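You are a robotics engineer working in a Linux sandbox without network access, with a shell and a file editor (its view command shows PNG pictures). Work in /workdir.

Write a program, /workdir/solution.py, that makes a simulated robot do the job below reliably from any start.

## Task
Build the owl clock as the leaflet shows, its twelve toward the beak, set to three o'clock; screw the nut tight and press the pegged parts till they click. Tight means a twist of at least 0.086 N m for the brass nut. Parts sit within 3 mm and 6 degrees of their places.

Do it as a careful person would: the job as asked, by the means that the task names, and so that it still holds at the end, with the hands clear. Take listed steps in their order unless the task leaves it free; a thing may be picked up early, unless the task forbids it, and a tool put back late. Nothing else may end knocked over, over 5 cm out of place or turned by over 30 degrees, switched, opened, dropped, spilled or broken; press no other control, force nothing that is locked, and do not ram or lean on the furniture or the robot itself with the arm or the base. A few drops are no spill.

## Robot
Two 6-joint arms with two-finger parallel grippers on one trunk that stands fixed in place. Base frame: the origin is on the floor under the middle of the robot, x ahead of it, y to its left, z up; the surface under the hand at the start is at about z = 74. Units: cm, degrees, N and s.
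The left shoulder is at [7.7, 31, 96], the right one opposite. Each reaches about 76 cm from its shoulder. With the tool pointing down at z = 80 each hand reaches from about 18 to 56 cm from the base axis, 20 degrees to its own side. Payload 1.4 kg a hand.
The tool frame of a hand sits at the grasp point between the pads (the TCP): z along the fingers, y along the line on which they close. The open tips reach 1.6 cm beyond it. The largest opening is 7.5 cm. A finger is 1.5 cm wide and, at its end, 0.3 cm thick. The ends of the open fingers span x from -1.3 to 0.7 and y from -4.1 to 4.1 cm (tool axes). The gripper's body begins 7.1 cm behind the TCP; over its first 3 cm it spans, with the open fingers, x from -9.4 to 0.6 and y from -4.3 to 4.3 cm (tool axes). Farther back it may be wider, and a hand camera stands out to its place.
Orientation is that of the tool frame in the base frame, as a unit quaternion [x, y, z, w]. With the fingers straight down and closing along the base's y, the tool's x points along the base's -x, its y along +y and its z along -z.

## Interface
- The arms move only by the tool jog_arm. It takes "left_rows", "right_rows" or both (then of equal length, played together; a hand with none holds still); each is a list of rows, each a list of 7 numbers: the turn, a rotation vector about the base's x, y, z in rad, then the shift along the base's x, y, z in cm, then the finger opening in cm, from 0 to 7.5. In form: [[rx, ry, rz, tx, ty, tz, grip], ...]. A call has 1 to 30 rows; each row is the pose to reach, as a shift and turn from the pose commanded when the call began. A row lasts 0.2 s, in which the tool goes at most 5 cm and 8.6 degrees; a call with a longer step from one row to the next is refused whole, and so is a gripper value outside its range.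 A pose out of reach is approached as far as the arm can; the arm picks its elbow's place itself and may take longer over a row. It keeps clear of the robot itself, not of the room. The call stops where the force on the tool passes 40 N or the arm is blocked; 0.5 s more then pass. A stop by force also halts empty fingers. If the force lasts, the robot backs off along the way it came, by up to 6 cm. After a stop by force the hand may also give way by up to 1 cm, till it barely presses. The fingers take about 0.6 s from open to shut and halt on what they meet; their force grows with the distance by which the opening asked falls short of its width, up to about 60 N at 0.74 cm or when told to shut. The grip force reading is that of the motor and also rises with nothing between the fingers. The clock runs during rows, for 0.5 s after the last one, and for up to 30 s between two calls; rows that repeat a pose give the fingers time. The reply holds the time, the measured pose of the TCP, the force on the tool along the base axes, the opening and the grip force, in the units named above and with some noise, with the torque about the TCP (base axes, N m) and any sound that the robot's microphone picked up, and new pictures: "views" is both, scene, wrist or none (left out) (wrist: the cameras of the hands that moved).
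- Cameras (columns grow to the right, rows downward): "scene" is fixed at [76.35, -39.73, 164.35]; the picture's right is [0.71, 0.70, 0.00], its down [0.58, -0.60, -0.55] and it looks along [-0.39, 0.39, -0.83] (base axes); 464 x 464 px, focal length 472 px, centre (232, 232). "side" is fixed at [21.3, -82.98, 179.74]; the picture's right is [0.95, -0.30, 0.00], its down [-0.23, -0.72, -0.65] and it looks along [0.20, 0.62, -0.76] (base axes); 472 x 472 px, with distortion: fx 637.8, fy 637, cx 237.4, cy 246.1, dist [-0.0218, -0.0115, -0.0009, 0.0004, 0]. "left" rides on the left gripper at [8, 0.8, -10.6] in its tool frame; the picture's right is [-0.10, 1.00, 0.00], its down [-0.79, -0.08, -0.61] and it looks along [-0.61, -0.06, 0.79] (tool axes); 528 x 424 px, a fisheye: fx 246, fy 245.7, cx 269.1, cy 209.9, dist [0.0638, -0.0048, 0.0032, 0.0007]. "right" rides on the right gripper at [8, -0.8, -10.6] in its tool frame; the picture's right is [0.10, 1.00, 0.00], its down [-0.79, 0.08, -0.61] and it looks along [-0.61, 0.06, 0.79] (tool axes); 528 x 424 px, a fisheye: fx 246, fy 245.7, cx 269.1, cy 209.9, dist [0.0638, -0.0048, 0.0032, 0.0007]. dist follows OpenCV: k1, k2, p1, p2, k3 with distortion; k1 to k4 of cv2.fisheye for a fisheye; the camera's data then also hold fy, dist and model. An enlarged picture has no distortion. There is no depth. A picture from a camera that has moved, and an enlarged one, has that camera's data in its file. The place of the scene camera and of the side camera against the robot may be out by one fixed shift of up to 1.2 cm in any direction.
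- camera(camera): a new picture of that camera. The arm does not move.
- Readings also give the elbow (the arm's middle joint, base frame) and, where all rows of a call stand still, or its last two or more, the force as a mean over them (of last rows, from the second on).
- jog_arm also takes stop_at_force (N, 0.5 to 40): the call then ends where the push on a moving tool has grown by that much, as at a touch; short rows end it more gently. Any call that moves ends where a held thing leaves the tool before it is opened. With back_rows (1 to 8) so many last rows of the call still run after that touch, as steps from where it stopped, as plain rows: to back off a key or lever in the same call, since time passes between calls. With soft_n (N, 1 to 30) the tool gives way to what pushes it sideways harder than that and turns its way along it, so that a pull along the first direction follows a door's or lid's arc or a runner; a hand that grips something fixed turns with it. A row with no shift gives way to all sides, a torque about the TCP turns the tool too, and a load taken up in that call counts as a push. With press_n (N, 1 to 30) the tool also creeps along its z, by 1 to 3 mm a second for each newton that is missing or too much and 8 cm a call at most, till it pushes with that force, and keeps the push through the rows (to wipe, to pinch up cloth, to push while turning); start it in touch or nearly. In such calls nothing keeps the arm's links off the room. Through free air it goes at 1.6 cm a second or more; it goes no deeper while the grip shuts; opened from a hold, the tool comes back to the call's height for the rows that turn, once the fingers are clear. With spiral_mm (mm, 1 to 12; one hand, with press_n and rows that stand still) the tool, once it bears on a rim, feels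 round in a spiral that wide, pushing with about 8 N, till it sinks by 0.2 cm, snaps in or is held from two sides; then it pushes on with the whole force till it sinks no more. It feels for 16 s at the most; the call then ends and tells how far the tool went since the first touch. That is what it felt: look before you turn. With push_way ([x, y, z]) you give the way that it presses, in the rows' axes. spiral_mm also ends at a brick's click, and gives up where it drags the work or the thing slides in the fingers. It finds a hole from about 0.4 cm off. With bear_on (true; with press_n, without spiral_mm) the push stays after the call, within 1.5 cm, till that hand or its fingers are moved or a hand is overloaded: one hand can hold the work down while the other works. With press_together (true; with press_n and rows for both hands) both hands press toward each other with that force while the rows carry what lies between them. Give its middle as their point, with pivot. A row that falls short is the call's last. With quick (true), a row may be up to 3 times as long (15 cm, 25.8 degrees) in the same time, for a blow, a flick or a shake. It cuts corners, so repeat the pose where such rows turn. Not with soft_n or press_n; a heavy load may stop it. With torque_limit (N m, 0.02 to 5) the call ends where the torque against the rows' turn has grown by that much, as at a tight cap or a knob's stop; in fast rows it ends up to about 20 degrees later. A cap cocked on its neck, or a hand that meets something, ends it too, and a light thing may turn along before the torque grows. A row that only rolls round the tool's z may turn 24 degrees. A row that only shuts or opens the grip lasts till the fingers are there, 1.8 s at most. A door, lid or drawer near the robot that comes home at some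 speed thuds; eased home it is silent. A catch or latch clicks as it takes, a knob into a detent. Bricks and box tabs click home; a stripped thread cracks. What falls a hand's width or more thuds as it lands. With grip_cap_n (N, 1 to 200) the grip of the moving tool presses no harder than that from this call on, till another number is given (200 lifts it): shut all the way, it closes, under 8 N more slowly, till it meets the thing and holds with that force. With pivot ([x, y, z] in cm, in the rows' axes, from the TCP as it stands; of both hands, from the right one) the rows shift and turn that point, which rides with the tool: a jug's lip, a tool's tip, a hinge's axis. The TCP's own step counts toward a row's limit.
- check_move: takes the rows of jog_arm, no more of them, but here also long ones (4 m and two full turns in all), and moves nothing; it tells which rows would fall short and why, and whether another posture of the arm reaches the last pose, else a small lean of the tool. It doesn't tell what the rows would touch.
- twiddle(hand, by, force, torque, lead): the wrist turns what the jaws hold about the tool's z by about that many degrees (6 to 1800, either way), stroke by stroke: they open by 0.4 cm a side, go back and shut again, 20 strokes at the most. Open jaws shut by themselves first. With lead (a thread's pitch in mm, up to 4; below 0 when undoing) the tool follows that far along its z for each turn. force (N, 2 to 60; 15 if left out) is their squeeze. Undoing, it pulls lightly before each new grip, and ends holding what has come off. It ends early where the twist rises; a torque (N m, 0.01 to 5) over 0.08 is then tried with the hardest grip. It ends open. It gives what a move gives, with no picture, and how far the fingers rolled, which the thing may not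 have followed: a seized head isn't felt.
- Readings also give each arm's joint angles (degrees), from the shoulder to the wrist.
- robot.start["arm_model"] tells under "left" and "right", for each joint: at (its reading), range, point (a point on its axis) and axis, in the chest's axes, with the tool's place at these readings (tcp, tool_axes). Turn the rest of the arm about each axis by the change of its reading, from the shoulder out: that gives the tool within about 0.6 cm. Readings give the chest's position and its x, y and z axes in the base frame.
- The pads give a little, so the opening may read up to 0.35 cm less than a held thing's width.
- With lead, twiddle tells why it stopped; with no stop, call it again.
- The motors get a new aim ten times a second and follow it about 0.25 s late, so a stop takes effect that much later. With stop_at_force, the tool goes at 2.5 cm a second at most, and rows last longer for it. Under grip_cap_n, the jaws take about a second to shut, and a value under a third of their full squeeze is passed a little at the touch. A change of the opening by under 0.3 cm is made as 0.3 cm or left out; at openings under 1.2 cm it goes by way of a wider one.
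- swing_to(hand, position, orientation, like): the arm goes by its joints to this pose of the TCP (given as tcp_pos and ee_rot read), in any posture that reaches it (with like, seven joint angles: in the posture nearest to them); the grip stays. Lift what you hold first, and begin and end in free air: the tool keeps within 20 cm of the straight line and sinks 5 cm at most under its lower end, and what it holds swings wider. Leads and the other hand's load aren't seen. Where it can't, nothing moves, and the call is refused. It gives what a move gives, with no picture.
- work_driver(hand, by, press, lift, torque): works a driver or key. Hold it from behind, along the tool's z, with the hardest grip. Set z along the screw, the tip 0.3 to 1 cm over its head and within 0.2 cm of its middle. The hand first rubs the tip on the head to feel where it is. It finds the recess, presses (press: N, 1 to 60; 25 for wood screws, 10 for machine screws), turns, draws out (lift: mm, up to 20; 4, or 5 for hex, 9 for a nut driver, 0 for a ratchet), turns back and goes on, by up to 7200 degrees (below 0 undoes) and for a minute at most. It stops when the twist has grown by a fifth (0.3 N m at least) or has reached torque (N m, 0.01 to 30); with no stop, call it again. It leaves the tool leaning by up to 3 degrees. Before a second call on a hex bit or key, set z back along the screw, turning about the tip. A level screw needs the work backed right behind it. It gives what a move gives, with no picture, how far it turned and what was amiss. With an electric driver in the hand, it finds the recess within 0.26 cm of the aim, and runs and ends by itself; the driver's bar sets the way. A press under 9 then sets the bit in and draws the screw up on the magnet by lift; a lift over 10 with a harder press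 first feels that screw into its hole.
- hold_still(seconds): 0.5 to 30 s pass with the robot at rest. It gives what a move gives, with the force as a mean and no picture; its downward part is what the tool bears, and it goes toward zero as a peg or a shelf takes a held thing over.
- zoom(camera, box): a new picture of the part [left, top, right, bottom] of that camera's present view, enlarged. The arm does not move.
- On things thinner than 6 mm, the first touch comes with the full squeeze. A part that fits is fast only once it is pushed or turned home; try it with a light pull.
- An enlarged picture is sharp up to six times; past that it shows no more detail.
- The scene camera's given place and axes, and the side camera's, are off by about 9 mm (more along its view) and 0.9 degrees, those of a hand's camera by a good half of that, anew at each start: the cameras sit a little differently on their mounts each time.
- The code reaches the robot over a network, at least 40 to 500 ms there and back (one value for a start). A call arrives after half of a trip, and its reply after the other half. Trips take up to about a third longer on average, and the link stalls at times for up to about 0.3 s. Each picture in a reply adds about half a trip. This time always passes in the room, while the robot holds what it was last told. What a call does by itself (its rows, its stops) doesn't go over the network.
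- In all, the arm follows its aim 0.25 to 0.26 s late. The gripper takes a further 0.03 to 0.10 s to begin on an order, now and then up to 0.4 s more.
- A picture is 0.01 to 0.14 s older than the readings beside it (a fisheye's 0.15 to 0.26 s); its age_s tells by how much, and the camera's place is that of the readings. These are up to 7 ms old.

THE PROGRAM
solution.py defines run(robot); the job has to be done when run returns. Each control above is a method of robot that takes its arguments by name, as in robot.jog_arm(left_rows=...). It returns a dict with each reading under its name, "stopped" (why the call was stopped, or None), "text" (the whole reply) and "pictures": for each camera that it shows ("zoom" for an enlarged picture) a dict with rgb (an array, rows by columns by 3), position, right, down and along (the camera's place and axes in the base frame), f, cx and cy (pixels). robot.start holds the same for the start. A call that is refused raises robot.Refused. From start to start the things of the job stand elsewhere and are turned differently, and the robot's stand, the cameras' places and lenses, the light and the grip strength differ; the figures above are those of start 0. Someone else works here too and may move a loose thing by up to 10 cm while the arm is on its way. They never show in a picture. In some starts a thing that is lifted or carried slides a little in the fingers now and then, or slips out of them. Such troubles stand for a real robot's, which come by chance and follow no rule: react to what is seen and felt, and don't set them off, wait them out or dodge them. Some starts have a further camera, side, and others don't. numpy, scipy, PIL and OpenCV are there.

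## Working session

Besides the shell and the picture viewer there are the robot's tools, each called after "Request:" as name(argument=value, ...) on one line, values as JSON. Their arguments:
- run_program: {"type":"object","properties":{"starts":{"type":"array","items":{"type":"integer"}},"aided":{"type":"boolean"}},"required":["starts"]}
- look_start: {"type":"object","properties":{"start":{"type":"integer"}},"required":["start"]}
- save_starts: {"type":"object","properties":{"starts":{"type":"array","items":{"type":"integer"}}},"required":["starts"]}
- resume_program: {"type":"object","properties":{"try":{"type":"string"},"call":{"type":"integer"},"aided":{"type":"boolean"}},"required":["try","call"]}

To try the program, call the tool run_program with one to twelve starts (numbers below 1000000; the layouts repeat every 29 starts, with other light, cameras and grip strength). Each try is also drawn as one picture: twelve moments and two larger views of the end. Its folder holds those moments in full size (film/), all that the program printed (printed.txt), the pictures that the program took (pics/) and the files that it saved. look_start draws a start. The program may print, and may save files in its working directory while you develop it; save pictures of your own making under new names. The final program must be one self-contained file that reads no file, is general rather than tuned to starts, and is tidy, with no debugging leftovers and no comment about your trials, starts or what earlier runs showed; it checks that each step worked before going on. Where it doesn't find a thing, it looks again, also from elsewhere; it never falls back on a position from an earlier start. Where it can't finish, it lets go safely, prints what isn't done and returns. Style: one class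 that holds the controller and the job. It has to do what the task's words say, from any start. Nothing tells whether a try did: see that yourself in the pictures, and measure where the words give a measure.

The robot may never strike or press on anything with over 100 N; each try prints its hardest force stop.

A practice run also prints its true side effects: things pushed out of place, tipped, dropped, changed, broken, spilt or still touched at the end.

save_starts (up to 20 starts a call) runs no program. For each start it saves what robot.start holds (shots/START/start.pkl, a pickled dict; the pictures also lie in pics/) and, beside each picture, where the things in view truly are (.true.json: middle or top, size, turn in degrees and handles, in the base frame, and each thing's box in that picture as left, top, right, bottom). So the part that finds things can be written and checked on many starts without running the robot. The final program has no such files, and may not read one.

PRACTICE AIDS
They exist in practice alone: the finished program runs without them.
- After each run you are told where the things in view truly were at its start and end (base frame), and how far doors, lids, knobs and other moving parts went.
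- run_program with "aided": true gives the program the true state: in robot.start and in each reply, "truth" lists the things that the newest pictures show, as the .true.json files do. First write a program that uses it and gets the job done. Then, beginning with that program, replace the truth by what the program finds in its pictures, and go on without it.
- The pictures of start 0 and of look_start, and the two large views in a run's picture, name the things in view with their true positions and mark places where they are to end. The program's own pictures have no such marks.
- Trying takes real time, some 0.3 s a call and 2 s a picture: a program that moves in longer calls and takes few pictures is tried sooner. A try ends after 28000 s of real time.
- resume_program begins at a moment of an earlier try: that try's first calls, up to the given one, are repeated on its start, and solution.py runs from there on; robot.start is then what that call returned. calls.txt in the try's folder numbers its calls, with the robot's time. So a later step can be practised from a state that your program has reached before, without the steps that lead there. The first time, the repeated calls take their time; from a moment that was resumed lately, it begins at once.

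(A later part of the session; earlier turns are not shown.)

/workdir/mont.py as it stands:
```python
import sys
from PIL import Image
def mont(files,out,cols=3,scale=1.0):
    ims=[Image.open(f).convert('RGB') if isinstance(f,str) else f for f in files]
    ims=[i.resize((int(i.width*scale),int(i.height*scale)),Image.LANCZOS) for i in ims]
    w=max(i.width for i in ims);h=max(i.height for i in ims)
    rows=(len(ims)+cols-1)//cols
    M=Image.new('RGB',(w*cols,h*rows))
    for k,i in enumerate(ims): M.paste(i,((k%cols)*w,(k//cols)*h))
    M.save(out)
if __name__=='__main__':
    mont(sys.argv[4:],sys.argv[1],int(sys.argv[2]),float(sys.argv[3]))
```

```bash
cd /workdir && cat src/e_planning.py src/f_finding.py
```

```text
    # -------------------------------------------------------------- keeping clear

    def lying(self, without=None):
        return [thing for thing in self.things
                if thing is not without and all(thing is not arm.holds for arm in self.arms)]

    def relief(self, without=None, margin=.25):
        """A map of the heights of the lying things, each grown by the margin."""
        heights = np.full(MAP_SHAPE, TABLE, 'f4')
        solids = [(apply(self.place(thing), body.corners), body.opaque)
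                  for thing in self.lying(without) for body in thing.model]
        for corners, filled in sorted(solids, key=lambda item: item[0][:, 2].max()):
            outline = cv2.convexHull(map_cells(corners).astype('i4')[:, ::-1].copy())
            cv2.drawContours(heights, [outline], 0, float(corners[:, 2].max()), cv2.FILLED if filled else 1)
        return grown(heights, margin)

    @staticmethod
    def clearance(heights, tools, points):
        """How far points, riding with one tool pose or many, stay above a map of heights."""
        world = points @ np.swapaxes(tools[..., :3, :3], -1, -2) + tools[..., None, :3, 3]
        cells = map_cells(world)
        return (world[..., 2] - heights[cells[..., 0], cells[..., 1]]).min(-1)

    @staticmethod
    def hand_points(arm, *gaps):
        """Points on the fingers at these openings and on the camera, in the tool's frame."""
        camera = apply(arm.mount, stack(box(0, 0, 1.3), -2.6, -1.3, 0))
        return np.vstack([FINGER_POINTS * [1, side, 1] + [0, side * gap / 2, 0]
                          for gap in gaps for side in (-1, 1)] + [camera])

    def load_points(self, arm):
        """Points on the hand and on what it holds, in the tool's frame."""
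        points = self.hand_points(arm, arm.gap, arm.grip)
        if arm.holds is None:
            return points
        return np.vstack([points] + [apply(arm.holds.in_hand, body.points[::4]) for body in arm.holds.model])

    def park(self, arm):
        self.travel(arm, upright(27, arm.shoulder[1] * 1.5, 94, np.sign(arm.shoulder[1]) * 35 * DEG), 88)

    def use(self, arm):
        """Gives this arm the table: the other one goes aside."""
        if self.working is not arm:
            self.park(self.working)
            self.working = arm

    def travel(self, arm, goal, height=0., **options):
        """Rises over what lies on the way, swings across by the joints and comes down to the goal."""
        self.use(arm)
        self.anchor(arm)
        arm.approaches = 0
        start = self.tool(arm)
        q0, q1 = arm.q, self.joints_for(arm, goal)
        shares = np.linspace(0, 1, int(np.abs(q1 - q0).max() / (2 * DEG)) + 2)
        swing = np.array([forward(arm.shoulder, q0 + share * (q1 - q0)) for share in shares])
        swing[:, :3, 3] += np.outer(1 - shares, (start - swing[0])[:3, 3]) + np.outer(shares, (goal - swing[-1])[:3, 3])
        heights = self.relief(margin=1.5)
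        if np.linalg.norm((goal - start)[:2, 3]) > 6:
            heights = np.maximum(heights, TABLE + (2.9 if arm.holds else 6.4))
        above = self.clearance(heights, swing, self.load_points(arm))
        height = max(height, (swing[:, 2, 3] - above).max() + 1.3)
        swing[:, 2, 3] = np.interp(shares, (0, 1), (max(height, start[2, 3]), max(height, goal[2, 3])))
        first, last = (raised(T, max(0, height - T[2, 3])) for T in (start, goal))
        path = [*self.line(arm, start, first), *self.joints_for(arm, swing[1:-1]), *self.line(arm, last, last)]
        return self.glide(arm, path + self.line(arm, last, goal), **options)

    def shift(self, arm, goal, **options):
        """Goes straight to the goal."""
        return self.glide(arm, self.line(arm, self.tool(arm), goal), **options)

    def creep(self, arm, shift, pace=.5, hold=1, **options):
        """Shifts the commanded pose, so that joints that are under way keep their lag."""
        count = int(np.linalg.norm(shift) / pace) + 1
        aims = [pose(np.multiply(shift, k / count)) @ arm.aim for k in range(1, count + 1)]
        return self.play(arm, aims + aims[-1:] * hold, **options)

    # -------------------------------------------------------------- fine moves

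    def play_joints(self, arm, aims, **options):
        return self.play(arm, [forward(arm.shoulder, q) for q in aims], **options)

    def approach(self, arm, goal):
        """Backs off upward and comes to the goal with every joint arriving from its usual side."""
        side = (WAYS < 0).astype(int), np.arange(6)
        q = self.joints_for(arm, goal, WAYS)
        end = q + arm.friction[side]
        away = end - WAYS * (RUN_UP + 2 * FRICTION)
        rising = np.where([0, 1, 1, 0, 0, 0], away, backward(arm.shoulder, arm.aim)[0])
        arm.approaches += 1
        self.play_joints(arm, [rising, away, away, *np.linspace(end - WAYS * RUN_UP, end, 6), end, end - WAYS * EASE])
        note('approach', (q - arm.q) / DEG, (goal - self.tool(arm))[:3, 3])
        arm.friction[side] += np.clip(q - arm.q, -.8 * DEG, .8 * DEG) / min(8, .7 + arm.approaches)

    def slopes(self, arm, q=None):
        """How the tool shifts and turns in the world as each joint turns."""
        q = arm.q if q is None else q
        here = self.tool(arm, q=q)
        moved = [self.tool(arm, q=q + change) for change in 1e-4 * np.eye(6)]
        return np.array([np.r_[(T - here)[:3, 3], turn_of(T @ inverse(here))] for T in moved]).T / 1e-4

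    def miss(self, arm, goal):
        """The world shift and turn by which the held part falls short of a goal."""
        here = self.place(arm.holds)
        return np.r_[(goal - here)[:3, 3], turn_of(goal @ inverse(here))]

    def landing_miss(self, arm, goal):
        """The miss that will be left when the shoulder alone has brought the part down to the goal."""
        miss, arc = self.miss(arm, goal), self.slopes(arm)[:, 1]
        return miss - arc * miss[2] / arc[2]

    def dip(self, arm, depth):
        """Lowers the tool by the shoulder alone, while friction holds the other joints."""
        rest = backward(arm.shoulder, arm.aim)[0]
        end = rest.copy()
        end[1] = arm.q[1] + arm.friction[0, 1] - depth / self.slopes(arm)[2, 1]
        return self.play_joints(arm, [*np.linspace(rest, end, 7)[1:], end])

    def strain(self, arm, force, q=None):
        """By how much each motor has to be set off from its joint to press straight down with a force."""
        return -force * self.slopes(arm, q)[2] / 100 / STIFFNESS

    def push(self, arm, force):
        lead = np.where(WAYS > 0, *arm.friction) * [.4, 1, 1, 1, .4, .4]
        start, end = backward(arm.shoulder, arm.aim)[0], arm.q + lead + self.strain(arm, force)
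        return self.play_joints(arm, [*np.linspace(start, end, 5)[1:], end])

    def relax(self, arm):
        """Takes the push off."""
        return self.play_joints(arm, np.linspace(backward(arm.shoulder, arm.aim)[0], arm.q, 5)[1:])

    # -------------------------------------------------------------- planning

    @staticmethod
    def openings(grasp):
        """The openings with which the fingers may come down round a part, the widest first."""
        return [min(7.5, grasp.width + spare) for spare in (2., 1.1)]

    def grasp_costs(self, arm, grasps, places, maps, spare):
        """For a part lying at each of the places, what each grasp costs; inf where it can't be done."""
        tools = places[..., None, :, :] @ np.array([grasp.tool for grasp in grasps])
        room = np.minimum(self.room(arm, tools), self.room(arm, raised(tools, 3)) + .1)
        costs = np.where(room > 0, 4 * (1 - np.minimum(room, 1)) ** 2, np.inf)
        for index, grasp in enumerate(grasps):
            points = self.hand_points(arm, grasp.width, min(7.5, grasp.width + spare))
            for heights, penalty in zip(maps, (np.inf, 1.5)):
                open_ = np.isfinite(costs[..., index])
                if open_.any():
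                    blocked = self.clearance(heights, tools[..., index, :, :][open_], points) < .05
                    costs[..., index][open_] += np.where(blocked, penalty, 0)
        return costs

    @staticmethod
    def fitting_costs(grasps):
        return np.array([grasp.cost + ((grasp.lean / DEG - 5) / 10) ** 2 for grasp in grasps])

    def goal_of(self, job):
        """Where a step's part belongs. The parts on the shaft are centred on the movement."""
        goal = self.place(self.board) @ job.place
        if job.top > 6:
            goal[:2, 3] = self.place(self.named('movement')[0])[:2, 3]
        return goal

    def named(self, kind):
        return [thing for thing in self.things if thing.kind == kind]

    def placing_costs(self, arm, job, part):
        """What each grasp costs at a step's place, and the turn that a round part should have there."""
        grasps = GRASPS[job.kind]
        maps = [self.relief(part, margin) for margin in (.2, .5)]
        costs = self.grasp_costs(arm, grasps, self.goal_of(job)[None], maps, .9)[0]
        costs += self.fitting_costs(grasps)
        if job.kind == 'nut':
            strokes = self.plan_strokes(self.goal_of(job))
            costs += [abs(wrap(self.heading(self.goal_of(job) @ grasp.tool) - strokes.start + .3))
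                      if strokes.arm is arm and strokes.lean == grasp.lean else np.inf for grasp in grasps]
        turns = np.zeros(len(grasps))
        if job.kind in ROUND:
            best = costs.reshape(-1, len(LEANS)).argmin(0) * len(LEANS) + np.arange(len(LEANS))
            best = np.resize(best, len(grasps))
            turns = np.array([grasps[b].heading - grasp.heading for b, grasp in zip(best, grasps)])
            costs = costs[best]
        return costs, turns

    def free_spots(self, part, yaws):
        """Poses on the free table, between the things, where the part could be laid down."""
        outlines = [apply(self.place(thing), body.corners)[:, :2] for thing in self.things for body in thing.model]
        self.known_table = cv2.convexHull(np.vstack(outlines + [self.known_table]).astype('f4'))[:, 0]
        spots = np.array([flat(x, y, TABLE, yaw) for x in np.arange(24, 56, 2.) for y in np.arange(-34, 56, 2.)
                          if cv2.pointPolygonTest(self.known_table, (x, y), True) > 3 for yaw in yaws])
        points = np.vstack([body.points[::3] for body in part.model] + [np.zeros((1, 3))]) * [1, 1, 0]
        return spots[self.clearance(self.relief(part, 1.6), spots, points) > -.01]

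    def plan(self, job, part):
        """The cheapest next move for a part: to its place, or to a spot where it can be taken anew."""
        grasps, here = GRASPS[job.kind], self.place(part)
        maps = [self.relief(part, margin) for margin in (.3, .9)]
        plans, picks, ends = [], [], []
        for arm in self.arms:
            picking = self.grasp_costs(arm, grasps, here[None], maps, 1.1)[0]
            picking += [1.5 * sum(hand is arm and tried is grasp for hand, tried in job.tried) for grasp in grasps]
            placing, turns = self.placing_costs(arm, job, part)
            best = (picking + placing).argmin()
            plans.append(Record(cost=picking[best] + placing[best], arm=arm, part=part, grasp=grasps[best],
                                turn=turns[best], spot=None))
            picking += [grasp.cost / 3 + (grasp.lean / DEG / 35) ** 2 + 2 * (grasp.lean > 48 * DEG) for grasp in grasps]
            picks += [(picking[k], arm, grasps[k]) for k in picking.argsort()[:5] if np.isfinite(picking[k])]
            ends += [(placing[k], arm, grasps[k]) for k in placing.argsort()[:24] if np.isfinite(placing[k])]
        least = min((end[0] for end in ends), default=np.inf) + REGRASP_COST
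        if picks and min(plan.cost for plan in plans) > least:
            spots = self.free_spots(part, [0] if part.kind in ROUND else np.arange(0, 360, 20) * DEG)
            onward = np.min([cost + self.grasp_costs(arm, [grasp], spots, maps, 1.1)[:, 0]
                             for cost, arm, grasp in ends], axis=0)
            onward += np.linalg.norm(spots[:, :2, 3] - here[:2, 3], axis=1) / 60
            order = onward.argsort()[:400]
            for cost, arm, grasp in picks:
                yaws = np.arange(0, 360, 30) * DEG if job.kind in ROUND else np.zeros(1)
                turned = spots[order, None] @ spin(2, yaws)
                total = cost + onward[order, None] + self.grasp_costs(arm, [grasp], turned, maps, 1.1)[..., 0]
                best = np.unravel_index(total.argmin(), total.shape)
                plans.append(Record(cost=total[best] + REGRASP_COST, arm=arm, part=part, grasp=grasp,
                                    turn=0., spot=turned[best]))
        return min(plans, key=lambda plan: plan.cost)

    def plan_drag(self, part):
        """The arm, the touch on a part's top and the nearer spot to which the way is free."""
        here, heights = self.place(part), self.relief(part, .7)
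        corners = np.vstack([body.corners for body in part.model])
        touches = touch_table(*middle_of(part.model), corners[:, 2].max(), 0.)
        plans = []
        for arm, turn, length in itertools.product(self.arms, np.arange(-60, 61, 15) * DEG, (3, 5, 7, 9, 11, 13)):
            way = apply(flat(yaw=turn), length * unit((arm.shoulder - here[:3, 3]) * [1, 1, 0]))
            spots = np.array([pose(share * way) @ here for share in np.linspace(0, 1, 12)])
            if self.clearance(heights, spots[2:], corners * [1, 1, 0]).min() > -.01:
                costs = self.grasp_costs(arm, touches, spots[[0, -1]], [heights], 0).sum(0) - length * np.cos(turn)
                plans.append(Record(cost=costs.min(), arm=arm, touch=touches[costs.argmin()], spot=spots[-1]))
        plans = [plan for plan in plans if np.isfinite(plan.cost)]
        if not plans:
            raise RuntimeError(f'the {part.kind} is out of reach')
        return min(plans, key=lambda plan: plan.cost)

    def working_costs(self, places):
        """For the board at each of the places, how hard its pegs are to reach."""
        return sum(np.min([self.grasp_costs(arm, GRASPS[job.kind], places @ job.place, [], 0)
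                           + self.fitting_costs(GRASPS[job.kind]) for arm in self.arms], axis=(0, 2)).clip(0, 99)
                   for job in self.steps if job.kind != 'face')

    def plan_board_shift(self):
        """The arm, grasp and spot for a small shift of the board that brings far pegs within reach, or None."""
        here, grasps, heights = self.place(self.board), GRASPS['board'], self.relief(self.board, .8)
        present = self.working_costs(here[None])[0]
        log('working cost', present)
        if present < 70:
            return None
        middle = flat(*middle_of(self.board.model))
        outline = np.vstack([body.points[::3] for body in self.board.model[:4]]) * [1, 1, 0]
        ways = np.array([[here @ middle @ flat(share * x, share * y, 0, share * turn * DEG) @ inverse(middle)
                          for share in (.4, .7, 1)] for x, y in np.vstack([circle(4, 12), circle(2, 6), [0, 0]])
                         for turn in range(-24, 25, 8)])
        spots = ways[self.clearance(heights, ways, outline).min(1) > -.01, -1]
        if not len(spots):
            return None
        costs = np.array([self.grasp_costs(arm, grasps, spots, [heights], 1.1)
                          + self.grasp_costs(arm, grasps, here[None], [heights], 1.1) for arm in self.arms])
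        costs += self.fitting_costs(grasps) / 3 + self.working_costs(spots)[:, None]
        arm, spot, grasp = np.unravel_index(costs.argmin(), costs.shape)
        log('after shift', costs.min(), six(inverse(here @ middle) @ spots[spot] @ middle), grasps[grasp].lean / DEG)
        return Record(arm=self.arms[arm], grasp=grasps[grasp], spot=spots[spot]) if costs.min() < present else None

    # -------------------------------------------------------------- finding the things

    def viewpoint(self, arm, target, back, height, turn=0., lean=8 * DEG):
        """The pose at a height that stands back from a target, or as near to that as the arm gets."""
        away = target[:2] - arm.shoulder[:2]
        heading = np.arctan2(away[1], away[0]) + turn
        for distance in np.arange(max(np.linalg.norm(away) - back, 25), 24, -1.):
            T = upright(*(arm.shoulder[:2] + distance * unit(away)), height, heading, lean)
            if self.room(arm, T) > .3:
                break
        return T

    def overviews(self, arm):
        """Poses from which the arm's half of the table shows: its middle, near, far and far middle part."""
        side = np.sign(arm.shoulder[1])
        return [upright(x, 10 + side * y, z, -side * yaw * DEG, lean * DEG)
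                for x, y, z, yaw, lean in ((33, 10, 99, 20, 22), (27, 32, 99, 0, 20), (47, 32, 97, 0, 28), (46, 12, 96, 20, 26))]

    def look_at(self, arm, thing, span=0.):
        return self.measure(arm, self.snap(arm, self.bounds(thing, 1 + span)), thing, span)

    def look_at_board(self, arm):
        """Measures the board from where the hand is, also where it has been moved."""
        picture = self.snap(arm)
        fit = self.board and self.measure(arm, picture, self.board)
        if fit and fit.score > .62:
            return fit
        found = find_board(top_view(picture, self.camera(arm), self.hand_screens(arm)))
        if found is None:
            return fit
        if self.board is None:
            self.board = self.add_thing('board', found)
            self.loosen(self.board, 4)
        log('  board sought', fit and fit.score, six(inverse(self.place(self.board)) @ found))
        return self.measure(arm, picture, self.board, 1.4, found) or fit

    def seek_board(self, arm):
        """Looks for the board from higher and higher up."""
        views = [self.viewpoint(arm, self.place(self.board)[:3, 3], 6, 91, 0, 16 * DEG)] if self.board else []
        for view in views + self.overviews(arm):
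            self.travel(arm, view, hold=1)
            if self.look_at_board(arm):
                return
        raise RuntimeError('the owl board is not to be seen')

    def calibrate_arm(self, arm):
        """Learns the arm's errors by looking at the board in postures like those of the work."""
        for back, z, turn, lean in ((4, 90, 0, 12), (2, 85, -50, 0), (2, 85, 50, 0), (4, 86, 0, 28),
                                    (4, 84, 95, 0), (4, 84, -95, 0), (8, 81, 10, 8)):
            middle = apply(self.place(self.board), [0, 4, 0])
            self.travel(arm, self.viewpoint(arm, middle, back, z, turn * DEG, lean * DEG), hold=1)
            if not self.look_at_board(arm):
                self.seek_board(arm)

    def missing(self, kind):
        return sum(job.kind == kind for job in self.steps) > len(self.named(kind))

    def forget(self, part):
        self.things = [thing for thing in self.things if thing is not part]

    def scan(self, arm):
        """Looks over the table from where the hand is and takes in the parts that are missing."""
        picture = self.snap(arm)
        self.measure(arm, picture, self.board, 1.)
        back = inverse(self.camera(arm))
        known = [(thing.model[4 * (thing is self.board):], back @ self.place(thing), 0) for thing in self.lying()]
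        view = top_view(picture, self.camera(arm), self.hand_screens(arm) + known)
        blobs = find_blobs(view, view['bare'] | view['blue'])
        eye = self.camera(arm)[:3, 3]
        for blob in sorted(blobs, key=lambda blob: np.linalg.norm(blob.middle - eye)):
            if np.linalg.norm(blob.middle - eye) < 56 and any(map(self.missing, blob.kinds)):
                self.identify(arm, blob)

    def identify(self, arm, blob):
        """Takes an enlarged picture of a blob and adds the part whose model fits it best."""
        picture = self.snap(arm, blob.middle + stack(circle(np.sqrt(blob.area) * .7 + 2), 0))
        camera = self.camera(arm)
        spot, on = blob.middle + (camera[:3, 3] - blob.middle) * 1.2 / (camera[2, 3] - blob.middle[2]), self.board
        local = apply(inverse(self.place(on)), spot)
        if not any((plate.planes @ [*local[:2], .6, 1]).max() < 0 for plate in on.model[:4]):
            spot, on = blob.middle, None
        fits = {}
        for kind in blob.kinds:
            model = MODELS[kind]
            guess = inverse(camera) @ flat(*(spot[:2] - middle_of(model)), spot[2] - .5)
            turns = [0.] if kind in ROUND else np.arange(0, 360, 8) * DEG
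            start = search_plane(picture, model, guess, 1.4, turns, self.hand_screens(arm))
            spread = np.diag([.5, .5, .2, .01, .01, 1e-3 if kind in ROUND else .15]) ** 2
            fits[kind] = fit_edges(picture, model, start, spread, self.hand_screens(arm))
        kind = max(fits, key=lambda kind: fits[kind].score)
        found = camera @ fits[kind].pose
        log('blob', blob.middle[:2], round(blob.area, 1), {k: round(float(f.score), 2) for k, f in fits.items()}, six(found))
        if (fits[kind].score > .6 and self.missing(kind)
                and all(np.linalg.norm((self.place(other) - found)[:2, 3]) > 2.3 for other in self.named(kind))):
            part = self.add_thing(kind, flat(*found[:2, 3], spot[2] - .5, yaw_of(found)), on)
            if not self.measure(arm, picture, part, .4):
                self.forget(part)

    def survey(self):
        """Calibrates each arm and camera, and finds the board and the parts."""
        for arm in self.arms[::-1]:
            views = self.overviews(arm)
            self.travel(arm, views[0], 90, hold=1)
            self.calibrate_camera(arm)
            if not self.look_at_board(arm):
                self.seek_board(arm)
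            self.calibrate_arm(arm)
            for view in views[1:3]:
                self.travel(arm, view, hold=1)
                self.scan(arm)
        for kind in LOOKS:
            self.seek(kind)

    def seek(self, kind, near=None):
        """Looks for the missing parts of a kind: round the place near if given, then everywhere."""
        views = []
        if near is not None:
            views = [(self.working, self.viewpoint(self.working, near, back, z, turn * DEG, lean * DEG))
                     for back, z, turn, lean in ((6, 92, 0, 12), (14, 94, 25, 24), (0, 90, -30, 16))]
        for arm in sorted(self.arms, key=lambda arm: arm is not self.working):
            views += [(arm, view) for view in self.overviews(arm)[::-1]]
        for arm, view in views + [(arm, flat(2, 5, -4) @ view @ spin(2, 15 * DEG)) for arm, view in views[:-9:-1]]:
            if not self.missing(kind):
                return
            arm.grip = 7.5
            self.travel(arm, view, hold=1)
            self.scan(arm)
        if self.missing(kind):
            raise RuntimeError(f'no {kind} is to be seen')
```

```bash
cd /workdir && cat src/g_handling.py
```

```text
    # -------------------------------------------------------------- taking and laying down

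    def lose(self, part, reason):
        self.lost_at = self.place(part)[:3, 3]
        self.forget(part)
        raise InterruptedError(f'the {part.kind} {reason}')

    def come_over(self, arm, part, tool, above):
        """Brings the tool a little above a pose that is given in a part's frame, correcting by sight."""
        planned = self.place(part)
        self.travel(arm, raised(planned @ tool, 5), hold=1)
        if part.on:
            self.look_at_board(arm)
        if not self.look_at(arm, part, 1.8):
            self.lose(part, 'is not where it was')
        change = step_between(planned, self.place(part))
        if np.linalg.norm(change[:2]) > 1.2 or abs(change[5]) > 12 * DEG:
            raise InterruptedError(f'the {part.kind} lies a little elsewhere')
        for _ in range(4):
            self.approach(arm, raised(self.place(part) @ tool, above))
            if not (self.look_at(arm, part) or self.look_at(arm, part, 1.)):
                self.lose(part, 'has gone from under the hand')
            if np.linalg.norm((self.place(part) @ tool - self.tool(arm))[:2, 3]) < .22:
                break

    def come_down(self, arm, goal):
        for _ in range(3):
            if (goal - self.tool(arm))[2, 3] < -.07:
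                self.shift(arm, goal, speed=.5, hold=1)

    def rise(self, arm, height):
        self.shift(arm, raised(self.tool(arm), height), hold=1)

    def hold(self, arm, part):
        part.taken = part.in_hand = inverse(self.tool(arm)) @ self.place(part)
        part.width, arm.holds = arm.gap, part

    def take(self, arm, part, grasp):
        """Shuts the fingers on a part with a grasp."""
        goal, heights = self.place(part) @ grasp.tool, self.relief(part, .5)
        arm.grip = next((gap for gap in self.openings(grasp)
                         if self.clearance(heights, goal, self.hand_points(arm, gap)) > .05), self.openings(grasp)[-1])
        self.come_over(arm, part, grasp.tool, grasp.high - grasp.low + .6)
        self.come_down(arm, self.place(part) @ grasp.tool)
        at = six(inverse(self.place(part) @ grasp.tool) @ self.tool(arm))
        opening = arm.grip
        self.set_grip(arm, 0, grip_cap_n=CARRY_GRIP)
        self.loosen(part, .3)
        log('gripped at', at, 'gap', arm.gap, grasp.width)
        if not -.5 < arm.gap - grasp.width < .3:
            self.set_grip(arm, opening)
            raise InterruptedError(f'the fingers have missed the {part.kind}')
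        self.look_at(arm, part, .6)
        self.hold(arm, part)

    def look_at_held(self, arm, picture=None):
        fit = self.measure_held(arm, picture or self.snap(arm, self.bounds(arm.holds, 1)))
        if not fit:
            raise InterruptedError(f'the {arm.holds.kind} has slid in the fingers')
        return fit

    def pick(self, arm, part, grasp):
        self.take(arm, part, grasp)
        self.rise(arm, 1.8)
        fit = self.look_at_held(arm)
        log('lifted', six(grasp.tool @ part.taken), six(grasp.tool @ part.in_hand), fit.score)

    def let_go(self, arm, on=None, spare=1.):
        part = arm.holds
        place = self.place(part)
        arm.holds = None
        self.put(part, place, on, .3)
        self.set_grip(arm, arm.gap + spare)

    def lay_down(self, arm, spot):
        part = arm.holds
        self.travel(arm, raised(spot @ inverse(part.in_hand), 2.5), hold=1)
        self.measure_held(arm, self.snap(arm, self.bounds(part, 1)))
        self.approach(arm, raised(spot @ inverse(part.in_hand), .8))
        self.creep(arm, [0, 0, TABLE - self.place(part)[2, 3] - .2])
        self.let_go(arm)
        part.z = TABLE
        self.rise(arm, 3)
        if not self.look_at(arm, part, 1.2):
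            self.lose(part, 'is not where it was laid down')

    def put_aside(self, arm):
        """Lays the held part on the nearest free spot that the hand reaches."""
        part = arm.holds
        grasp = Record(tool=inverse(part.in_hand), width=part.width)
        spots = self.free_spots(part, np.arange(0, 360, 20) * DEG)
        maps = [self.relief(part, margin) for margin in (.3, .9)]
        costs = self.grasp_costs(arm, [grasp], spots, maps, 1.1)[:, 0]
        costs += np.linalg.norm((spots - self.place(part))[:, :2, 3], axis=1) / 15
        self.lay_down(arm, spots[costs.argmin()])

    def drag(self, part):
        """Draws a part that no grasp reaches along the table, with the shut fingertips on its top."""
        plan = self.plan_drag(part)
        arm, touch = plan.arm, plan.touch
        arm.grip = 0.
        self.come_over(arm, part, touch.tool, .9)
        self.dip(arm, (self.tool(arm) - self.place(part) @ touch.tool)[2, 3] + .4)
        path = self.line(arm, self.tool(arm), plan.spot @ touch.tool)
        self.glide(arm, [q + self.strain(arm, 2, q) for q in path], speed=1., hold=1)
        log('dragged', six(self.place(part)), six(self.tool(arm) @ inverse(touch.tool)), force(self, arm))
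        self.put(part, self.tool(arm) @ inverse(touch.tool))
        part.z = TABLE
        self.rise(arm, 4)
        if not self.look_at(arm, part, 1.8):
            self.lose(part, 'has not followed the fingertips')

    def shift_board(self):
        """Where pegs lie out of reach, takes the board by its frame and slides it a little."""
        plan = self.plan_board_shift()
        if plan is None:
            return
        self.take(plan.arm, self.board, plan.grasp)
        aim = plan.spot @ plan.grasp.tool
        self.shift(plan.arm, aim, speed=1., hold=1)
        lag = step_between(self.place(self.board), plan.spot)
        self.shift(plan.arm, nudge(plan.spot, lag * [1, 1, 0, 0, 0, 1]) @ plan.grasp.tool, speed=1., hold=1)
        log('board shifted', lag / UNITS, step_between(self.place(self.board), plan.spot) / UNITS)
        self.relax(plan.arm)
        self.let_go(plan.arm)
        self.board.z = TABLE
        self.seek_board(plan.arm)

    def empty_hand(self, job):
        """After a setback, gets rid of what the working hand holds, or takes note that it is gone."""
        arm = self.working
        part = arm.holds
        if part is None:
            return
        if part is job.part:
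            self.let_go(arm, self.board)
        elif arm.gap < part.width - .35:
            self.lost_at, arm.holds = self.place(part)[:3, 3], None
            self.forget(part)
        else:
            self.put_aside(arm)

    # -------------------------------------------------------------- fitting a part

    def look_at_work(self, arm, job):
        """Measures the board, the held part and the shaft, if the part is to go on it."""
        part, before = arm.holds, self.goal_of(job)
        if not self.look_at_board(arm):
            self.rise(arm, 3)
            self.seek_board(arm)
            return False
        goal = self.goal_of(job)
        picture = self.snap(arm, np.vstack([self.bounds(part, 1), apply(goal, stack(circle(2.5), 0))]))
        fits = [self.look_at_held(arm, picture),
                self.measure(arm, picture, self.named('movement')[0] if job.top > 6 else self.board)]
        note('look', [fit and round(float(fit.score), 2) for fit in fits], six(inverse(part.taken) @ part.in_hand))
        return np.linalg.norm((goal - before)[:2, 3]) < 1

    def mouth(self, job, turn):
        """The part's pose where it just meets its peg or shaft."""
        return raised(self.goal_of(job) @ flat(yaw=turn), job.top - job.place[2, 3])

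    def come_over_peg(self, arm, job, turn):
        """Carries the held part to 2 cm above its peg."""
        for _ in range(4):
            part = arm.holds
            seated = self.goal_of(job) @ flat(yaw=turn) @ inverse(part.in_hand)
            if min(self.room(arm, seated), self.room(arm, raised(seated, job.top - job.place[2, 3] + 2))) < -.08:
                break
            self.travel(arm, raised(self.mouth(job, turn), 2) @ inverse(part.in_hand), hold=1)
            if self.look_at_work(arm, job):
                tips = apply(inverse(part.in_hand), self.hand_points(arm, arm.gap))[:, 2].min()
                if tips > -.03:
                    return
                break
        raise InterruptedError(f'the {job.kind} cannot be put in as it is held')

    def thread_on(self, arm, job, turn):
        """Lowers the held part over its peg or shaft. Each miss tells where the peg is not."""
        def catches(offsets):
            distances = np.linalg.norm(OFFSETS - offsets[..., None, :], axis=-1)
            return 1 / (1 + (distances / job.slack) ** 6)

        self.come_over_peg(arm, job, turn)
        along = flat(yaw=self.heading(self.tool(arm)))[:2, :2]
        belief = (1 + ((OFFSETS @ along / [.075, .055]) ** 2).sum(1) / 4) ** -3
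        for attempt in range(12):
            chances = catches(OFFSETS) @ belief
            for count in range(12):
                arc = self.slopes(arm)[:3, 1]
                hover = arc * HOVER / arc[2] + [*OFFSETS[chances.argmax()], 0]
                self.approach(arm, pose(hover) @ self.mouth(job, turn) @ inverse(arm.holds.in_hand))
                if count == 0 and not self.look_at_work(arm, job):
                    self.come_over_peg(arm, job, turn)
                    continue
                landing = -self.landing_miss(arm, self.mouth(job, turn))[:2]
                if catches(landing) @ belief > chances.max() * (.85 - .05 * count):
                    break
            self.dip(arm, .7 - self.miss(arm, self.mouth(job, turn))[2])
            depth = self.miss(arm, self.mouth(job, turn))[2]
            if depth < .24:
                self.push(arm, 4)
            log('dip', job.kind, attempt, count, landing @ along, depth, self.miss(arm, self.mouth(job, turn))[2])
            if self.miss(arm, self.mouth(job, turn))[2] > .24 or self.clicked:
                return
            belief = belief * (1 - .85 * catches(landing))
        raise InterruptedError(f'the {job.kind} does not find its peg')

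    def height_over_seat(self, arm, job):
        return -self.miss(arm, self.goal_of(job))[2]

    def slide_down(self, arm, job):
        """Slides a part that is on its peg down till it is near its seat or held up."""
        for attempt in range(2 if job.clicks else 6):
            if self.clicked or self.height_over_seat(arm, job) < dict(nut=.95, face=.3, eye=.2).get(job.kind, .5):
                break
            beyond = min(.5, .3 * attempt + (-.05 if job.kind == 'face' else .3))
            self.shift(arm, pose(self.miss(arm, self.goal_of(job))[:3] - [0, 0, beyond]) @ self.tool(arm), speed=.4, hold=1)
            log('slid', self.miss(arm, self.goal_of(job))[:3])

    def press_home(self, arm, forces):
        """Presses harder and harder till it clicks."""
        for newtons in forces:
            if self.clicked:
                break
            reply = self.push(arm, newtons)
            log('push', newtons, force(self, arm), self.tool(arm)[2, 3])
            if reply['stopped']:
                break
        self.relax(arm)

    def press_from_above(self, job):
        """Presses a part that sits on its peg with the fingertips."""
        part, (top, gap) = job.part, TOPS[job.kind]
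        touches = touch_table(0, 0, top, gap)
        maps = [self.relief(part, margin) for margin in (.1, .4)] if job.top < 6 else []
        costs = [self.grasp_costs(arm, touches, self.place(part)[None], maps, 0)[0]
                 + [(touch.lean / DEG / 12) ** 2 for touch in touches] for arm in self.arms]
        index, best = np.unravel_index(np.argmin(costs), np.shape(costs))
        arm, touch = self.arms[index], touches[best]
        arm.grip = gap
        self.travel(arm, raised(self.place(part) @ touch.tool, 3), hold=1)
        if not self.look_at_board(arm):
            self.seek_board(arm)
            self.travel(arm, raised(self.place(part) @ touch.tool, 3), hold=1)
        for _ in range(8):
            self.approach(arm, raised(self.place(part) @ touch.tool, .6))
            miss, arc = (self.place(part) @ touch.tool - self.tool(arm))[:3, 3], self.slopes(arm)[:3, 1]
            if np.linalg.norm(miss - arc * miss[2] / arc[2]) < .15:
                break
        self.dip(arm, 1.)
        self.press_home(arm, (6, 12, 17, 22, 26, 30, 34) if job.clicks else (4, 8))
        self.rise(arm, 3)

    def check_seat(self, arm, job):
        """Looks at a part on its peg. Returns how high above its seat it sits and how far it is turned."""
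        part = job.part
        if not self.look_at_board(arm):
            self.seek_board(arm)
        picture = self.snap(arm, self.bounds(part, 1.5))
        if job.top > 6:
            self.measure(arm, picture, self.named('movement')[0])
        goal = self.goal_of(job)
        seat = flat(*goal[:2, 3], self.place(part)[2, 3], yaw_of(self.place(part)))
        spread = np.diag([.035, .035, .3, .01, .01, 1e-3 if part.kind in ROUND else .1]) ** 2
        guess, screens = inverse(self.camera(arm)) @ seat, self.screens(arm, part)
        turns = [0.] if part.kind in ROUND else np.arange(-8, 9) * 4 * DEG
        fit = max((fit_edges(picture, part.model, guess, spread, screens, start, (16, 10, 6, 4, 3))
                   for start in (guess, search_plane(picture, part.model, guess, .5, turns, screens))),
                  key=lambda fit: fit.score)
        log('seat', job.kind, fit.score, fit.step / UNITS, part.z - job.place[2, 3], rel(self, job.kind))
        if fit.score < .5 or fit.count < 14 or np.linalg.norm(fit.step[:2]) > .25:
            return None
        found = nudge(seat, fit.step)
        self.put(part, flat(*found[:3, 3], yaw_of(found)), self.board, .05)
        return Record(height=(found - goal)[2, 3], turn=0. if part.kind in ROUND else wrap(yaw_of(found) - yaw_of(goal)))

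    # -------------------------------------------------------------- the nut

    @staticmethod
    def heading(tool):
        return np.arctan2(-tool[0, 1], tool[1, 1])

    def plan_strokes(self, place):
        """The arm, the lean and the two headings between which the nut can be turned farthest."""
        plans = []
        for arm, lean in itertools.product(self.arms, LEANS):
            outward = np.arctan2(*(place[:3, 3] - arm.shoulder)[1::-1])
            headings = outward + np.arange(110, -111, -5) * DEG
            tool = tool_on_part(Record(x=0, y=0, heading=0, low=.28, high=.65), lean)
            tools = pose(place[:3, 3]) @ spin(2, headings) @ tool
            free = np.minimum(self.room(arm, tools), self.room(arm, raised(tools, 2.5))) > .2
            runs = [[heading for _, heading in run]
                    for fits, run in itertools.groupby(zip(free, headings), lambda pair: pair[0]) if fits]
            longest = max(runs, key=len, default=[outward])
            plans.append(Record(arm=arm, lean=lean, tool=tool, outward=outward, start=longest[0], end=longest[-1]))
        return max(plans, key=lambda plan: plan.start - plan.end - 3 * plan.lean)

    def turn_to(self, strokes, heading):
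        """The angle by which the hand has to turn to a heading within the strokes' range."""
        return heading - strokes.outward - wrap(self.heading(self.tool(strokes.arm)) - strokes.outward)

    def swing_round(self, arm, tool, centre, angle):
        """The joints' path that turns a tool pose by an angle about the vertical through a centre."""
        return [self.joints_for(arm, pose(centre) @ flat(yaw=turn) @ pose(-centre) @ tool)
                for turn in np.linspace(0, angle, int(abs(angle) / (6 * DEG)) + 2)]

    def turn_held(self, arm, angle, force, **options):
        """Turns the held part about its own axis while pressing it down. Returns how far it went."""
        before = self.tool(arm)
        path = self.swing_round(arm, before, self.place(arm.holds)[:3, 3], angle)
        self.glide(arm, [q + self.strain(arm, force, q) for q in path], hold=1, **options)
        return wrap(self.heading(self.tool(arm)) - self.heading(before) - angle / 2) + angle / 2

    def retake_nut(self, job, strokes, heading, grip):
        """Turns the open hand to a heading above the nut, looks at it and takes it anew."""
        def goal():
            return flat(*self.goal_of(job)[:2, 3], self.place(nut)[2, 3], heading) @ strokes.tool

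        arm, nut = strokes.arm, job.part
        above, arm.grip = raised(self.tool(arm), 1.8), 4.4
        if np.linalg.norm((goal() - above)[:2, 3]) > 2:
            self.travel(arm, raised(goal(), 3))
        else:
            if not arm.anchored:
                self.shift(arm, above)
                self.anchor(arm)
            self.glide(arm, self.swing_round(arm, above, self.place(nut)[:3, 3], self.turn_to(strokes, heading)))
        self.approach(arm, raised(goal(), 1.2))
        expected = nut.z
        if not self.check_seat(arm, job):
            raise InterruptedError('the nut does not show on the shaft')
        nut.z = max(job.place[2, 3], expected + .4 * (nut.z - expected))
        if np.linalg.norm((goal() - self.tool(arm))[:2, 3]) > .7:
            raise InterruptedError('the nut is no longer under the hand')
        self.come_down(arm, goal())
        log('retake', nut.z, six(inverse(goal()) @ self.tool(arm)), rel(self, 'face'))
        self.set_grip(arm, 0, grip_cap_n=grip)
        self.put(nut, flat(*self.goal_of(job)[:2, 3], self.place(nut)[2, 3]), self.board, .05)
        self.hold(arm, nut)

    def screw_nut(self, job):
        """Screws the nut down, stroke by stroke, till a fresh stroke meets the full twist at once."""
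        strokes = self.plan_strokes(self.goal_of(job))
        arm, nut, seat, grip = strokes.arm, job.part, job.place[2, 3], NUT_GRIP
        for _ in range(int(16 * np.pi / (strokes.start - strokes.end + .1)) + 6):
            if arm.holds is None:
                self.retake_nut(job, strokes, strokes.start, grip)
            height = min(self.place(nut)[2, 3] - TABLE - seat, NUT_RUN)
            turned = self.turn_held(arm, self.turn_to(strokes, strokes.end), 3 if height > .45 else 1,
                                    speed=3 if height > .1 else 1.5, torque_limit=NUT_TWIST)
            twisted = 'torque' in (self.reply['stopped'] or '')
            log('turned', height, turned / DEG, twisted, self.reply[arm.hand + '_ft_torque'][2], rel(self, 'nut'))
            self.relax(arm)
            self.let_go(arm, self.board, 2.)
            nut.z = seat + max(0, height + turned / (2 * np.pi) * NUT_PITCH)
            if twisted and turned > -25 * DEG and height < .15:
                return self.rise(arm, 3)
            if height < .03 and not twisted:
                grip = min(grip + 5, FIRM_GRIP)
        raise RuntimeError('the nut does not get tight')
```

```bash
cd /workdir && cat src/h_job.py devsol.py ed.py lg.py; ls runs | tail -20
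```

```text
    # -------------------------------------------------------------- the job

    def bring(self, job):
        """Makes the next move with a part for a step. Returns whether it has come onto its peg."""
        self.seek(job.kind, self.lost_at)
        plan = min((self.plan(job, part) for part in self.named(job.kind) if not part.done), key=lambda plan: plan.cost)
        log('plan', job.kind, plan.arm.hand, plan.grasp.lean / DEG, plan.cost, six(self.place(plan.part))[[0, 1, 5]],
            plan.spot is not None and six(plan.spot)[[0, 1, 5]])
        if not np.isfinite(plan.cost):
            self.drag(plan.part)
            return False
        job.tried.append((plan.arm, plan.grasp))
        self.pick(plan.arm, plan.part, plan.grasp)
        if plan.spot is not None:
            self.lay_down(plan.arm, plan.spot)
            return False
        self.clicked = False
        self.thread_on(plan.arm, job, plan.turn)
        job.part = plan.part
        self.slide_down(plan.arm, job)
        if job.clicks and not self.clicked:
            self.set_grip(plan.arm, 0, grip_cap_n=FIRM_GRIP)
            self.press_home(plan.arm, (5, 9, 13, 17, 21, 25))
        if job.kind != 'nut':
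            self.let_go(plan.arm, self.board)
            self.rise(plan.arm, 3)
        return True

    def find_on_seat(self, job):
        """Checks a step's part from where the hand is, and if need be from other sides."""
        arm = self.working
        for turn in (None, -40, 40):
            if turn:
                arm.grip = 7.5
                self.travel(arm, self.viewpoint(arm, self.goal_of(job)[:3, 3], 3, 85, turn * DEG), hold=1)
            seat = self.check_seat(arm, job)
            if seat:
                return seat
        part, job.part = job.part, None
        self.lose(part, 'is not on its peg')

    def true_up(self, job, turn):
        """Takes a part on the shaft again and turns it back by the angle that it is off."""
        costs = [self.placing_costs(arm, job, job.part)[0] for arm in self.arms]
        index, best = np.unravel_index(np.argmin(costs), np.shape(costs))
        arm = self.arms[index]
        self.take(arm, job.part, GRASPS[job.kind][best])
        self.turn_held(arm, -turn, 0, speed=.5)
        self.let_go(arm, self.board)
        self.rise(arm, 3)

    def make_fast(self, job):
        """Sees to it that a part on its peg has clicked home, sits low and points the right way."""
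        if job.kind == 'face':
            self.named('movement')[0].model = SHAFT_ABOVE_FACE
        if job.kind == 'nut':
            return self.screw_nut(job)
        for _ in range(4):
            seat = self.find_on_seat(job)
            if job.clicks and not self.clicked or seat.height > .25 and job.kind in TOPS:
                self.press_from_above(job)
            elif job.top > 6 and abs(seat.turn) > 3 * DEG:
                self.true_up(job, seat.turn)
            elif seat.height < .25:
                return
        raise RuntimeError(f'the {job.kind} does not go home')

    def install(self, job):
        """Does one step of the leaflet, and goes on after setbacks."""
        for _ in range(14):
            try:
                self.empty_hand(job)
                if job.part or self.bring(job):
                    self.make_fast(job)
                    job.part.done, job.part.z = True, job.place[2, 3]
                    return
            except InterruptedError as setback:
                print(f'Trying again: {setback}.')
        raise RuntimeError(f'the {job.kind} cannot be put in its place')

    def withdraw(self):
        """Lets go of what is held, and takes the hand away from the work."""
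        arm = self.working
        try:
            self.empty_hand(next((job for job in self.steps if job.part is arm.holds), self.steps[-1]))
        except InterruptedError:
            arm.holds = None
        self.park(arm)

    def build(self):
        try:
            self.survey()
            self.shift_board()
            for job in self.steps:
                self.install(job)
            print('The owl clock is built.')
        except (RuntimeError, self.robot.Refused) as reason:
            left = [job.kind for job in self.steps if not (job.part and job.part.done)]
            print(f'Giving up: {reason}. Not done: {", ".join(left)}.')
        self.withdraw()


def run(robot):
    OwlClockBuilder(robot).build()
import sys
sys.path.insert(0,'/workdir')
from dev import *
def run(robot):
    j=OwlClockBuilder(tap(robot));instrument(j);j.build();final(j)
def sub(p,*pairs):
    s=open(p).read()
    for a,b in pairs:
        assert a in s,(p,a)
        s=s.replace(a,b,1)
    open(p,'w').write(s)
def between(p,a,b,new):
    s=open(p).read();i=s.index(a);k=s.index(b,i) if b else len(s)
    open(p,'w').write(s[:i]+new+s[k:])
import sys,re
d,a,b=sys.argv[1],int(sys.argv[2]),int(sys.argv[3]);pat=sys.argv[4] if len(sys.argv)>4 else '.'
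for l in open(f'runs/{d}/log.txt'):
    m=re.match(r'\[(\d+)\]',l)
    if m and a<=int(m[1])<=b and re.search(pat,l):print(re.sub(r'; the commanded pose.*','',re.sub(r' +',' ',l.strip())).replace('[ ','[')[:190])
020_start0
021_start0
022_start1
022_start11
022_start12
022_start14
022_start2
022_start4
022_start5
022_start6
022_start7
022_start9
023_start0
024_start0
025_start1
025_start2
025_start3
025_start6
026_start2
026_start6
```

```bash
cd /workdir && grep -h SURVEY runs/02*/log.txt runs/02*/printed.txt 2>/dev/null | cut -c1-260; python3 lg.py 025_start6 60 140 | head -60; ls runs/025_start6/fits | awk -F_ '$1>=840 && $1<=910' | tr '\n' ' '; ls runs/025_start3/fits | grep movement | head -20 | tr '\n' ' '
```

```text
[77] SURVEY board:1.1/0 pupil:1.1/0 wing:1.1/-0 wing:1.0/-0 pupil:0.9/0 foot:1.0/-0 eye:0.9/0 beak:0.9/1 foot:1.2/-0 eye:1.2/0 cap:1.0/0 nut:0.9/0 movement:0.8/1 hour:0.8/1 face:0.8/1 minute:1.0/0
[96] SURVEY board:0.7/0 pupil:0.5/0 foot:0.7/-0 beak:0.5/-1 wing:0.6/0 pupil:0.6/0 wing:0.6/-0 foot:0.5/-0 eye:0.5/0 eye:0.7/0 movement:0.8/-1 minute:0.9/-0 face:0.7/-1 nut:0.8/0 cap:0.8/0 hour:0.8/-1
[76] SURVEY board:0.5/0 pupil:0.7/0 pupil:0.6/0 foot:0.6/-1 beak:0.5/-1 eye:0.6/0 eye:0.7/0 foot:0.8/-1 wing:0.7/-0 wing:0.9/-0 hour:0.5/0 movement:0.5/-91 cap:0.6/0 minute:0.7/-1 nut:0.7/0 face:0.8/-1
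[77] SURVEY board:0.6/-0 foot:0.7/-0 eye:0.7/0 beak:0.6/0 eye:0.8/0 wing:0.7/-0 pupil:0.8/0 foot:0.6/0 wing:0.7/-1 pupil:0.6/0 nut:0.5/0 movement:0.5/-0 minute:0.4/-0 cap:0.6/0 hour:0.7/-0 face:0.7/-1
[70] blob [36.21 45.67] 5.2 {'beak': 0.23, 'nut': 0.68, 'minute': 0.17} [36.29 45.61 73.95 0.04 -0.26 -0. ]
[71] blob [42.13 34.66] 37.6 {'movement': 0.78} [42.06 34.6 74. 0.38 0.33 90.12]
[72] blob [39.35 28.11] 6.7 {'foot': 0.23, 'beak': 0.16, 'nut': 0.21, 'minute': 1.0} [38.54 29.1 73.98 0.24 -0.34 -137.8 ]
[73] blob [54.33 44.82] 2.4 {'cap': 1.0} [54.45 44.78 73.97 0.05 -0.05 0. ]
[74] blob [49.21 62.48] 5.6 {'pupil': 0.23, 'hour': 1.0} [50.46 62.23 73.95 0.01 0.06 65.46]
[75] blob [55.3 35.6] 143.3 {'face': 0.97} [54.83 35.5 74.13 0.46 0.01 -172.58]
[77] SURVEY board:0.6/-0 foot:0.7/-0 eye:0.7/0 beak:0.6/0 eye:0.8/0 wing:0.7/-0 pupil:0.8/0 foot:0.6/0 wing:0.7/-1 pupil:0.6/0 nut:0.5/0 movement:0.5/-0 minute:0.4/-0 cap:0.6/0 hour:0.7/-0 f
[77] CHECKPOINT survey
[77] working cost 6.37
[77] plan wing right 8.0 0.09 [51.1 -12.2 -96.72] False
[86] gripped at [0.04 -0.01 -0.07 0.01 0.19 0.07] gap 3.46 3.53
[89] lifted [0. 0.09 0.09 0.29 0.04 -0.21] [-0. 0.09 0.09 0.35 -0.12 -0.26] 0.89
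[98] dip wing 0 2 [-0.03 0.02] 0.43 0.43
[100] push 5 [4.1 4. 8.3] 76.91
[101] push 9 [-0.1 -1.3 12.5] 76.81
[102] jog_arm None | heard: snap
[102] push 13 [1.6 1.6 17.2] 76.7
[107] seat wing 0.62 [-0. -0.01 0.03 -0.1 -0.13 0.02] 0.06 [([8.83, 0.61, 1.2, -1.0], 0)]
[107] DONE 0 wing [([8.83, 0.61, 1.2, -1.0], 0)]
[107] CHECKPOINT step0
[107] plan wing left 0.0 inf [66.59 -23.44 -179.42] False
[113] dragged [66.61 -23.44 74. -0. -0. -179.54] [55.27 -24.69 73.12 -1.74 0.27 -179.71] [6.5 0.2 -3. ]
[115] PRINT Trying again: the wing has not followed the fingertips.
[118] blob [61.35 -23.54] 31.5 {'wing': 1.0} [61.27 -23.86 74.06 0.22 0.1 -179.31]
[118] plan wing left 0.0 inf [61.31 -23.86 -179.32] False
[124] dragged [61.28 -23.86 74. -0. -0. -179.44] [56.69 -34.86 74.05 1.24 1.33 -178.56] [8.4 2. 0. ]
[126] PRINT Trying again: the wing has not followed the fingertips.
[129] blob [58.14 -31.64] 30.4 {'wing': 1.0} [58.08 -31.92 74.04 0.16 -0.04 -179.31]
[129] plan wing right 0.0 7.55 [58.09 -31.92 -179.32] [38. -14. -140.]
[135] gripped at [-0.06 0.2 0.13 -0.65 0.07 -0.09] gap 3.45 3.53
[138] lifted [0. 0.08 0.19 -0.1 0.18 0.14] [0. 0.07 0.17 -0.08 0.29 0.13] 0.87
0844_hour.jpg 0847_hour.jpg 0849_hour.jpg 0854_hour.jpg 0856_hour.jpg 0859_board.jpg 0860_hour.jpg 0860_shaft.jpg 0862_board.jpg 0863_hour.jpg 0863_shaft.jpg 0878_board.jpg 0879_hour.jpg 0879_hour.pkl 0879_shaft.jpg 0881_board.jpg 0894_board.jpg 0895_hour.jpg 0895_hour.pkl 0895_shaft.jpg 0897_board.jpg 0898_hour.jpg 0898_hour.pkl 0899_board.jpg 0900_hour.jpg 0900_shaft.jpg 0900_shaft.pkl 0902_board.jpg 0903_hour.jpg 0905_hour.jpg 0909_hour.jpg 0909_hour.pkl 0070_movement.jpg 0436_movement.jpg 0438_movement.jpg 0440_movement.jpg 0445_movement.jpg 0447_movement.jpg 0450_movement.jpg 0453_movement.jpg 0458_movement.jpg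 0463_movement.jpg 0469_movement.jpg 0474_movement.jpg 0479_movement.jpg 0484_movement.jpg 0489_movement.jpg 0496_movement.jpg 0501_movement.jpg 0506_movement.jpg 0511_movement.jpg 0515_movement.jpg 
```

```bash
cd /workdir && python3 mont.py tmp/m.png 4 1 runs/025_start6/fits/{0863_hour,0879_hour,0895_hour,0898_hour,0900_hour,0903_hour,0909_hour}.jpg runs/025_start3/fits/{0070,0436,0438,0440,0447}_movement.jpg; python3 lg.py 025_start6 855 925 | head -50
```

```text
[856] lifted [0.02 -0.04 0.12 0.08 0.22 -1.68] [0.01 -0.02 0.1 0.16 0.17 -1.69] 0.64
[865] dip hour 0 1 [0. 0.05] 0.59 0.59
[866] slid [0.11 -0.13 -0.82]
[867] slid [0.12 -0.17 -0.82]
[869] push 5 [1.3 -0.4 10.2] 80.49
[870] push 9 [0.7 -2. 13.4] 80.44
[871] push 13 [-1.6 2.4 16.9] 80.37
[872] push 17 [-1.8 0.8 20.9] 80.33
[873] push 21 [0.2 -0.3 24.8] 80.28
[874] push 25 [1.2 -0.3 28.7] 80.09
[879] seat hour 0.51 [0.03 0.03 0.17 -0.07 -0.03 -2.74] 0.95 [([-0.03, -0.08, 4.0, -90.0], 17)]
[891] jog_arm None | heard: snap
[891] push 6 [1.7 -1.6 6.2] 80.5
[895] seat hour 0.59 [-0.02 0.02 -0.98 -0.17 0.12 -1.55] 1.12 [([-0.03, -0.09, 4.1, -94.0], 0)]
[898] PRINT Trying again: the hour is not where it was.
[900] seat hour 0.64 [-0. -0. -0.03 -0.04 -0.08 0.22] 0.14 [([-0.03, -0.09, 4.1, -94.0], 0)]
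[908] gripped at [0.06 -0.01 0.13 0. 0.04 -0.03] gap 1.44 1.57
[914] seat hour 0.62 [-0.02 0.01 -0.01 -0.08 -0.02 -2.78] 0.13 [([-0.02, 0.01, 4.1, -94.0], 0)]
[921] gripped at [-0.07 0.01 -0.06 -0.11 0. -0.04] gap 1.44 1.57
```

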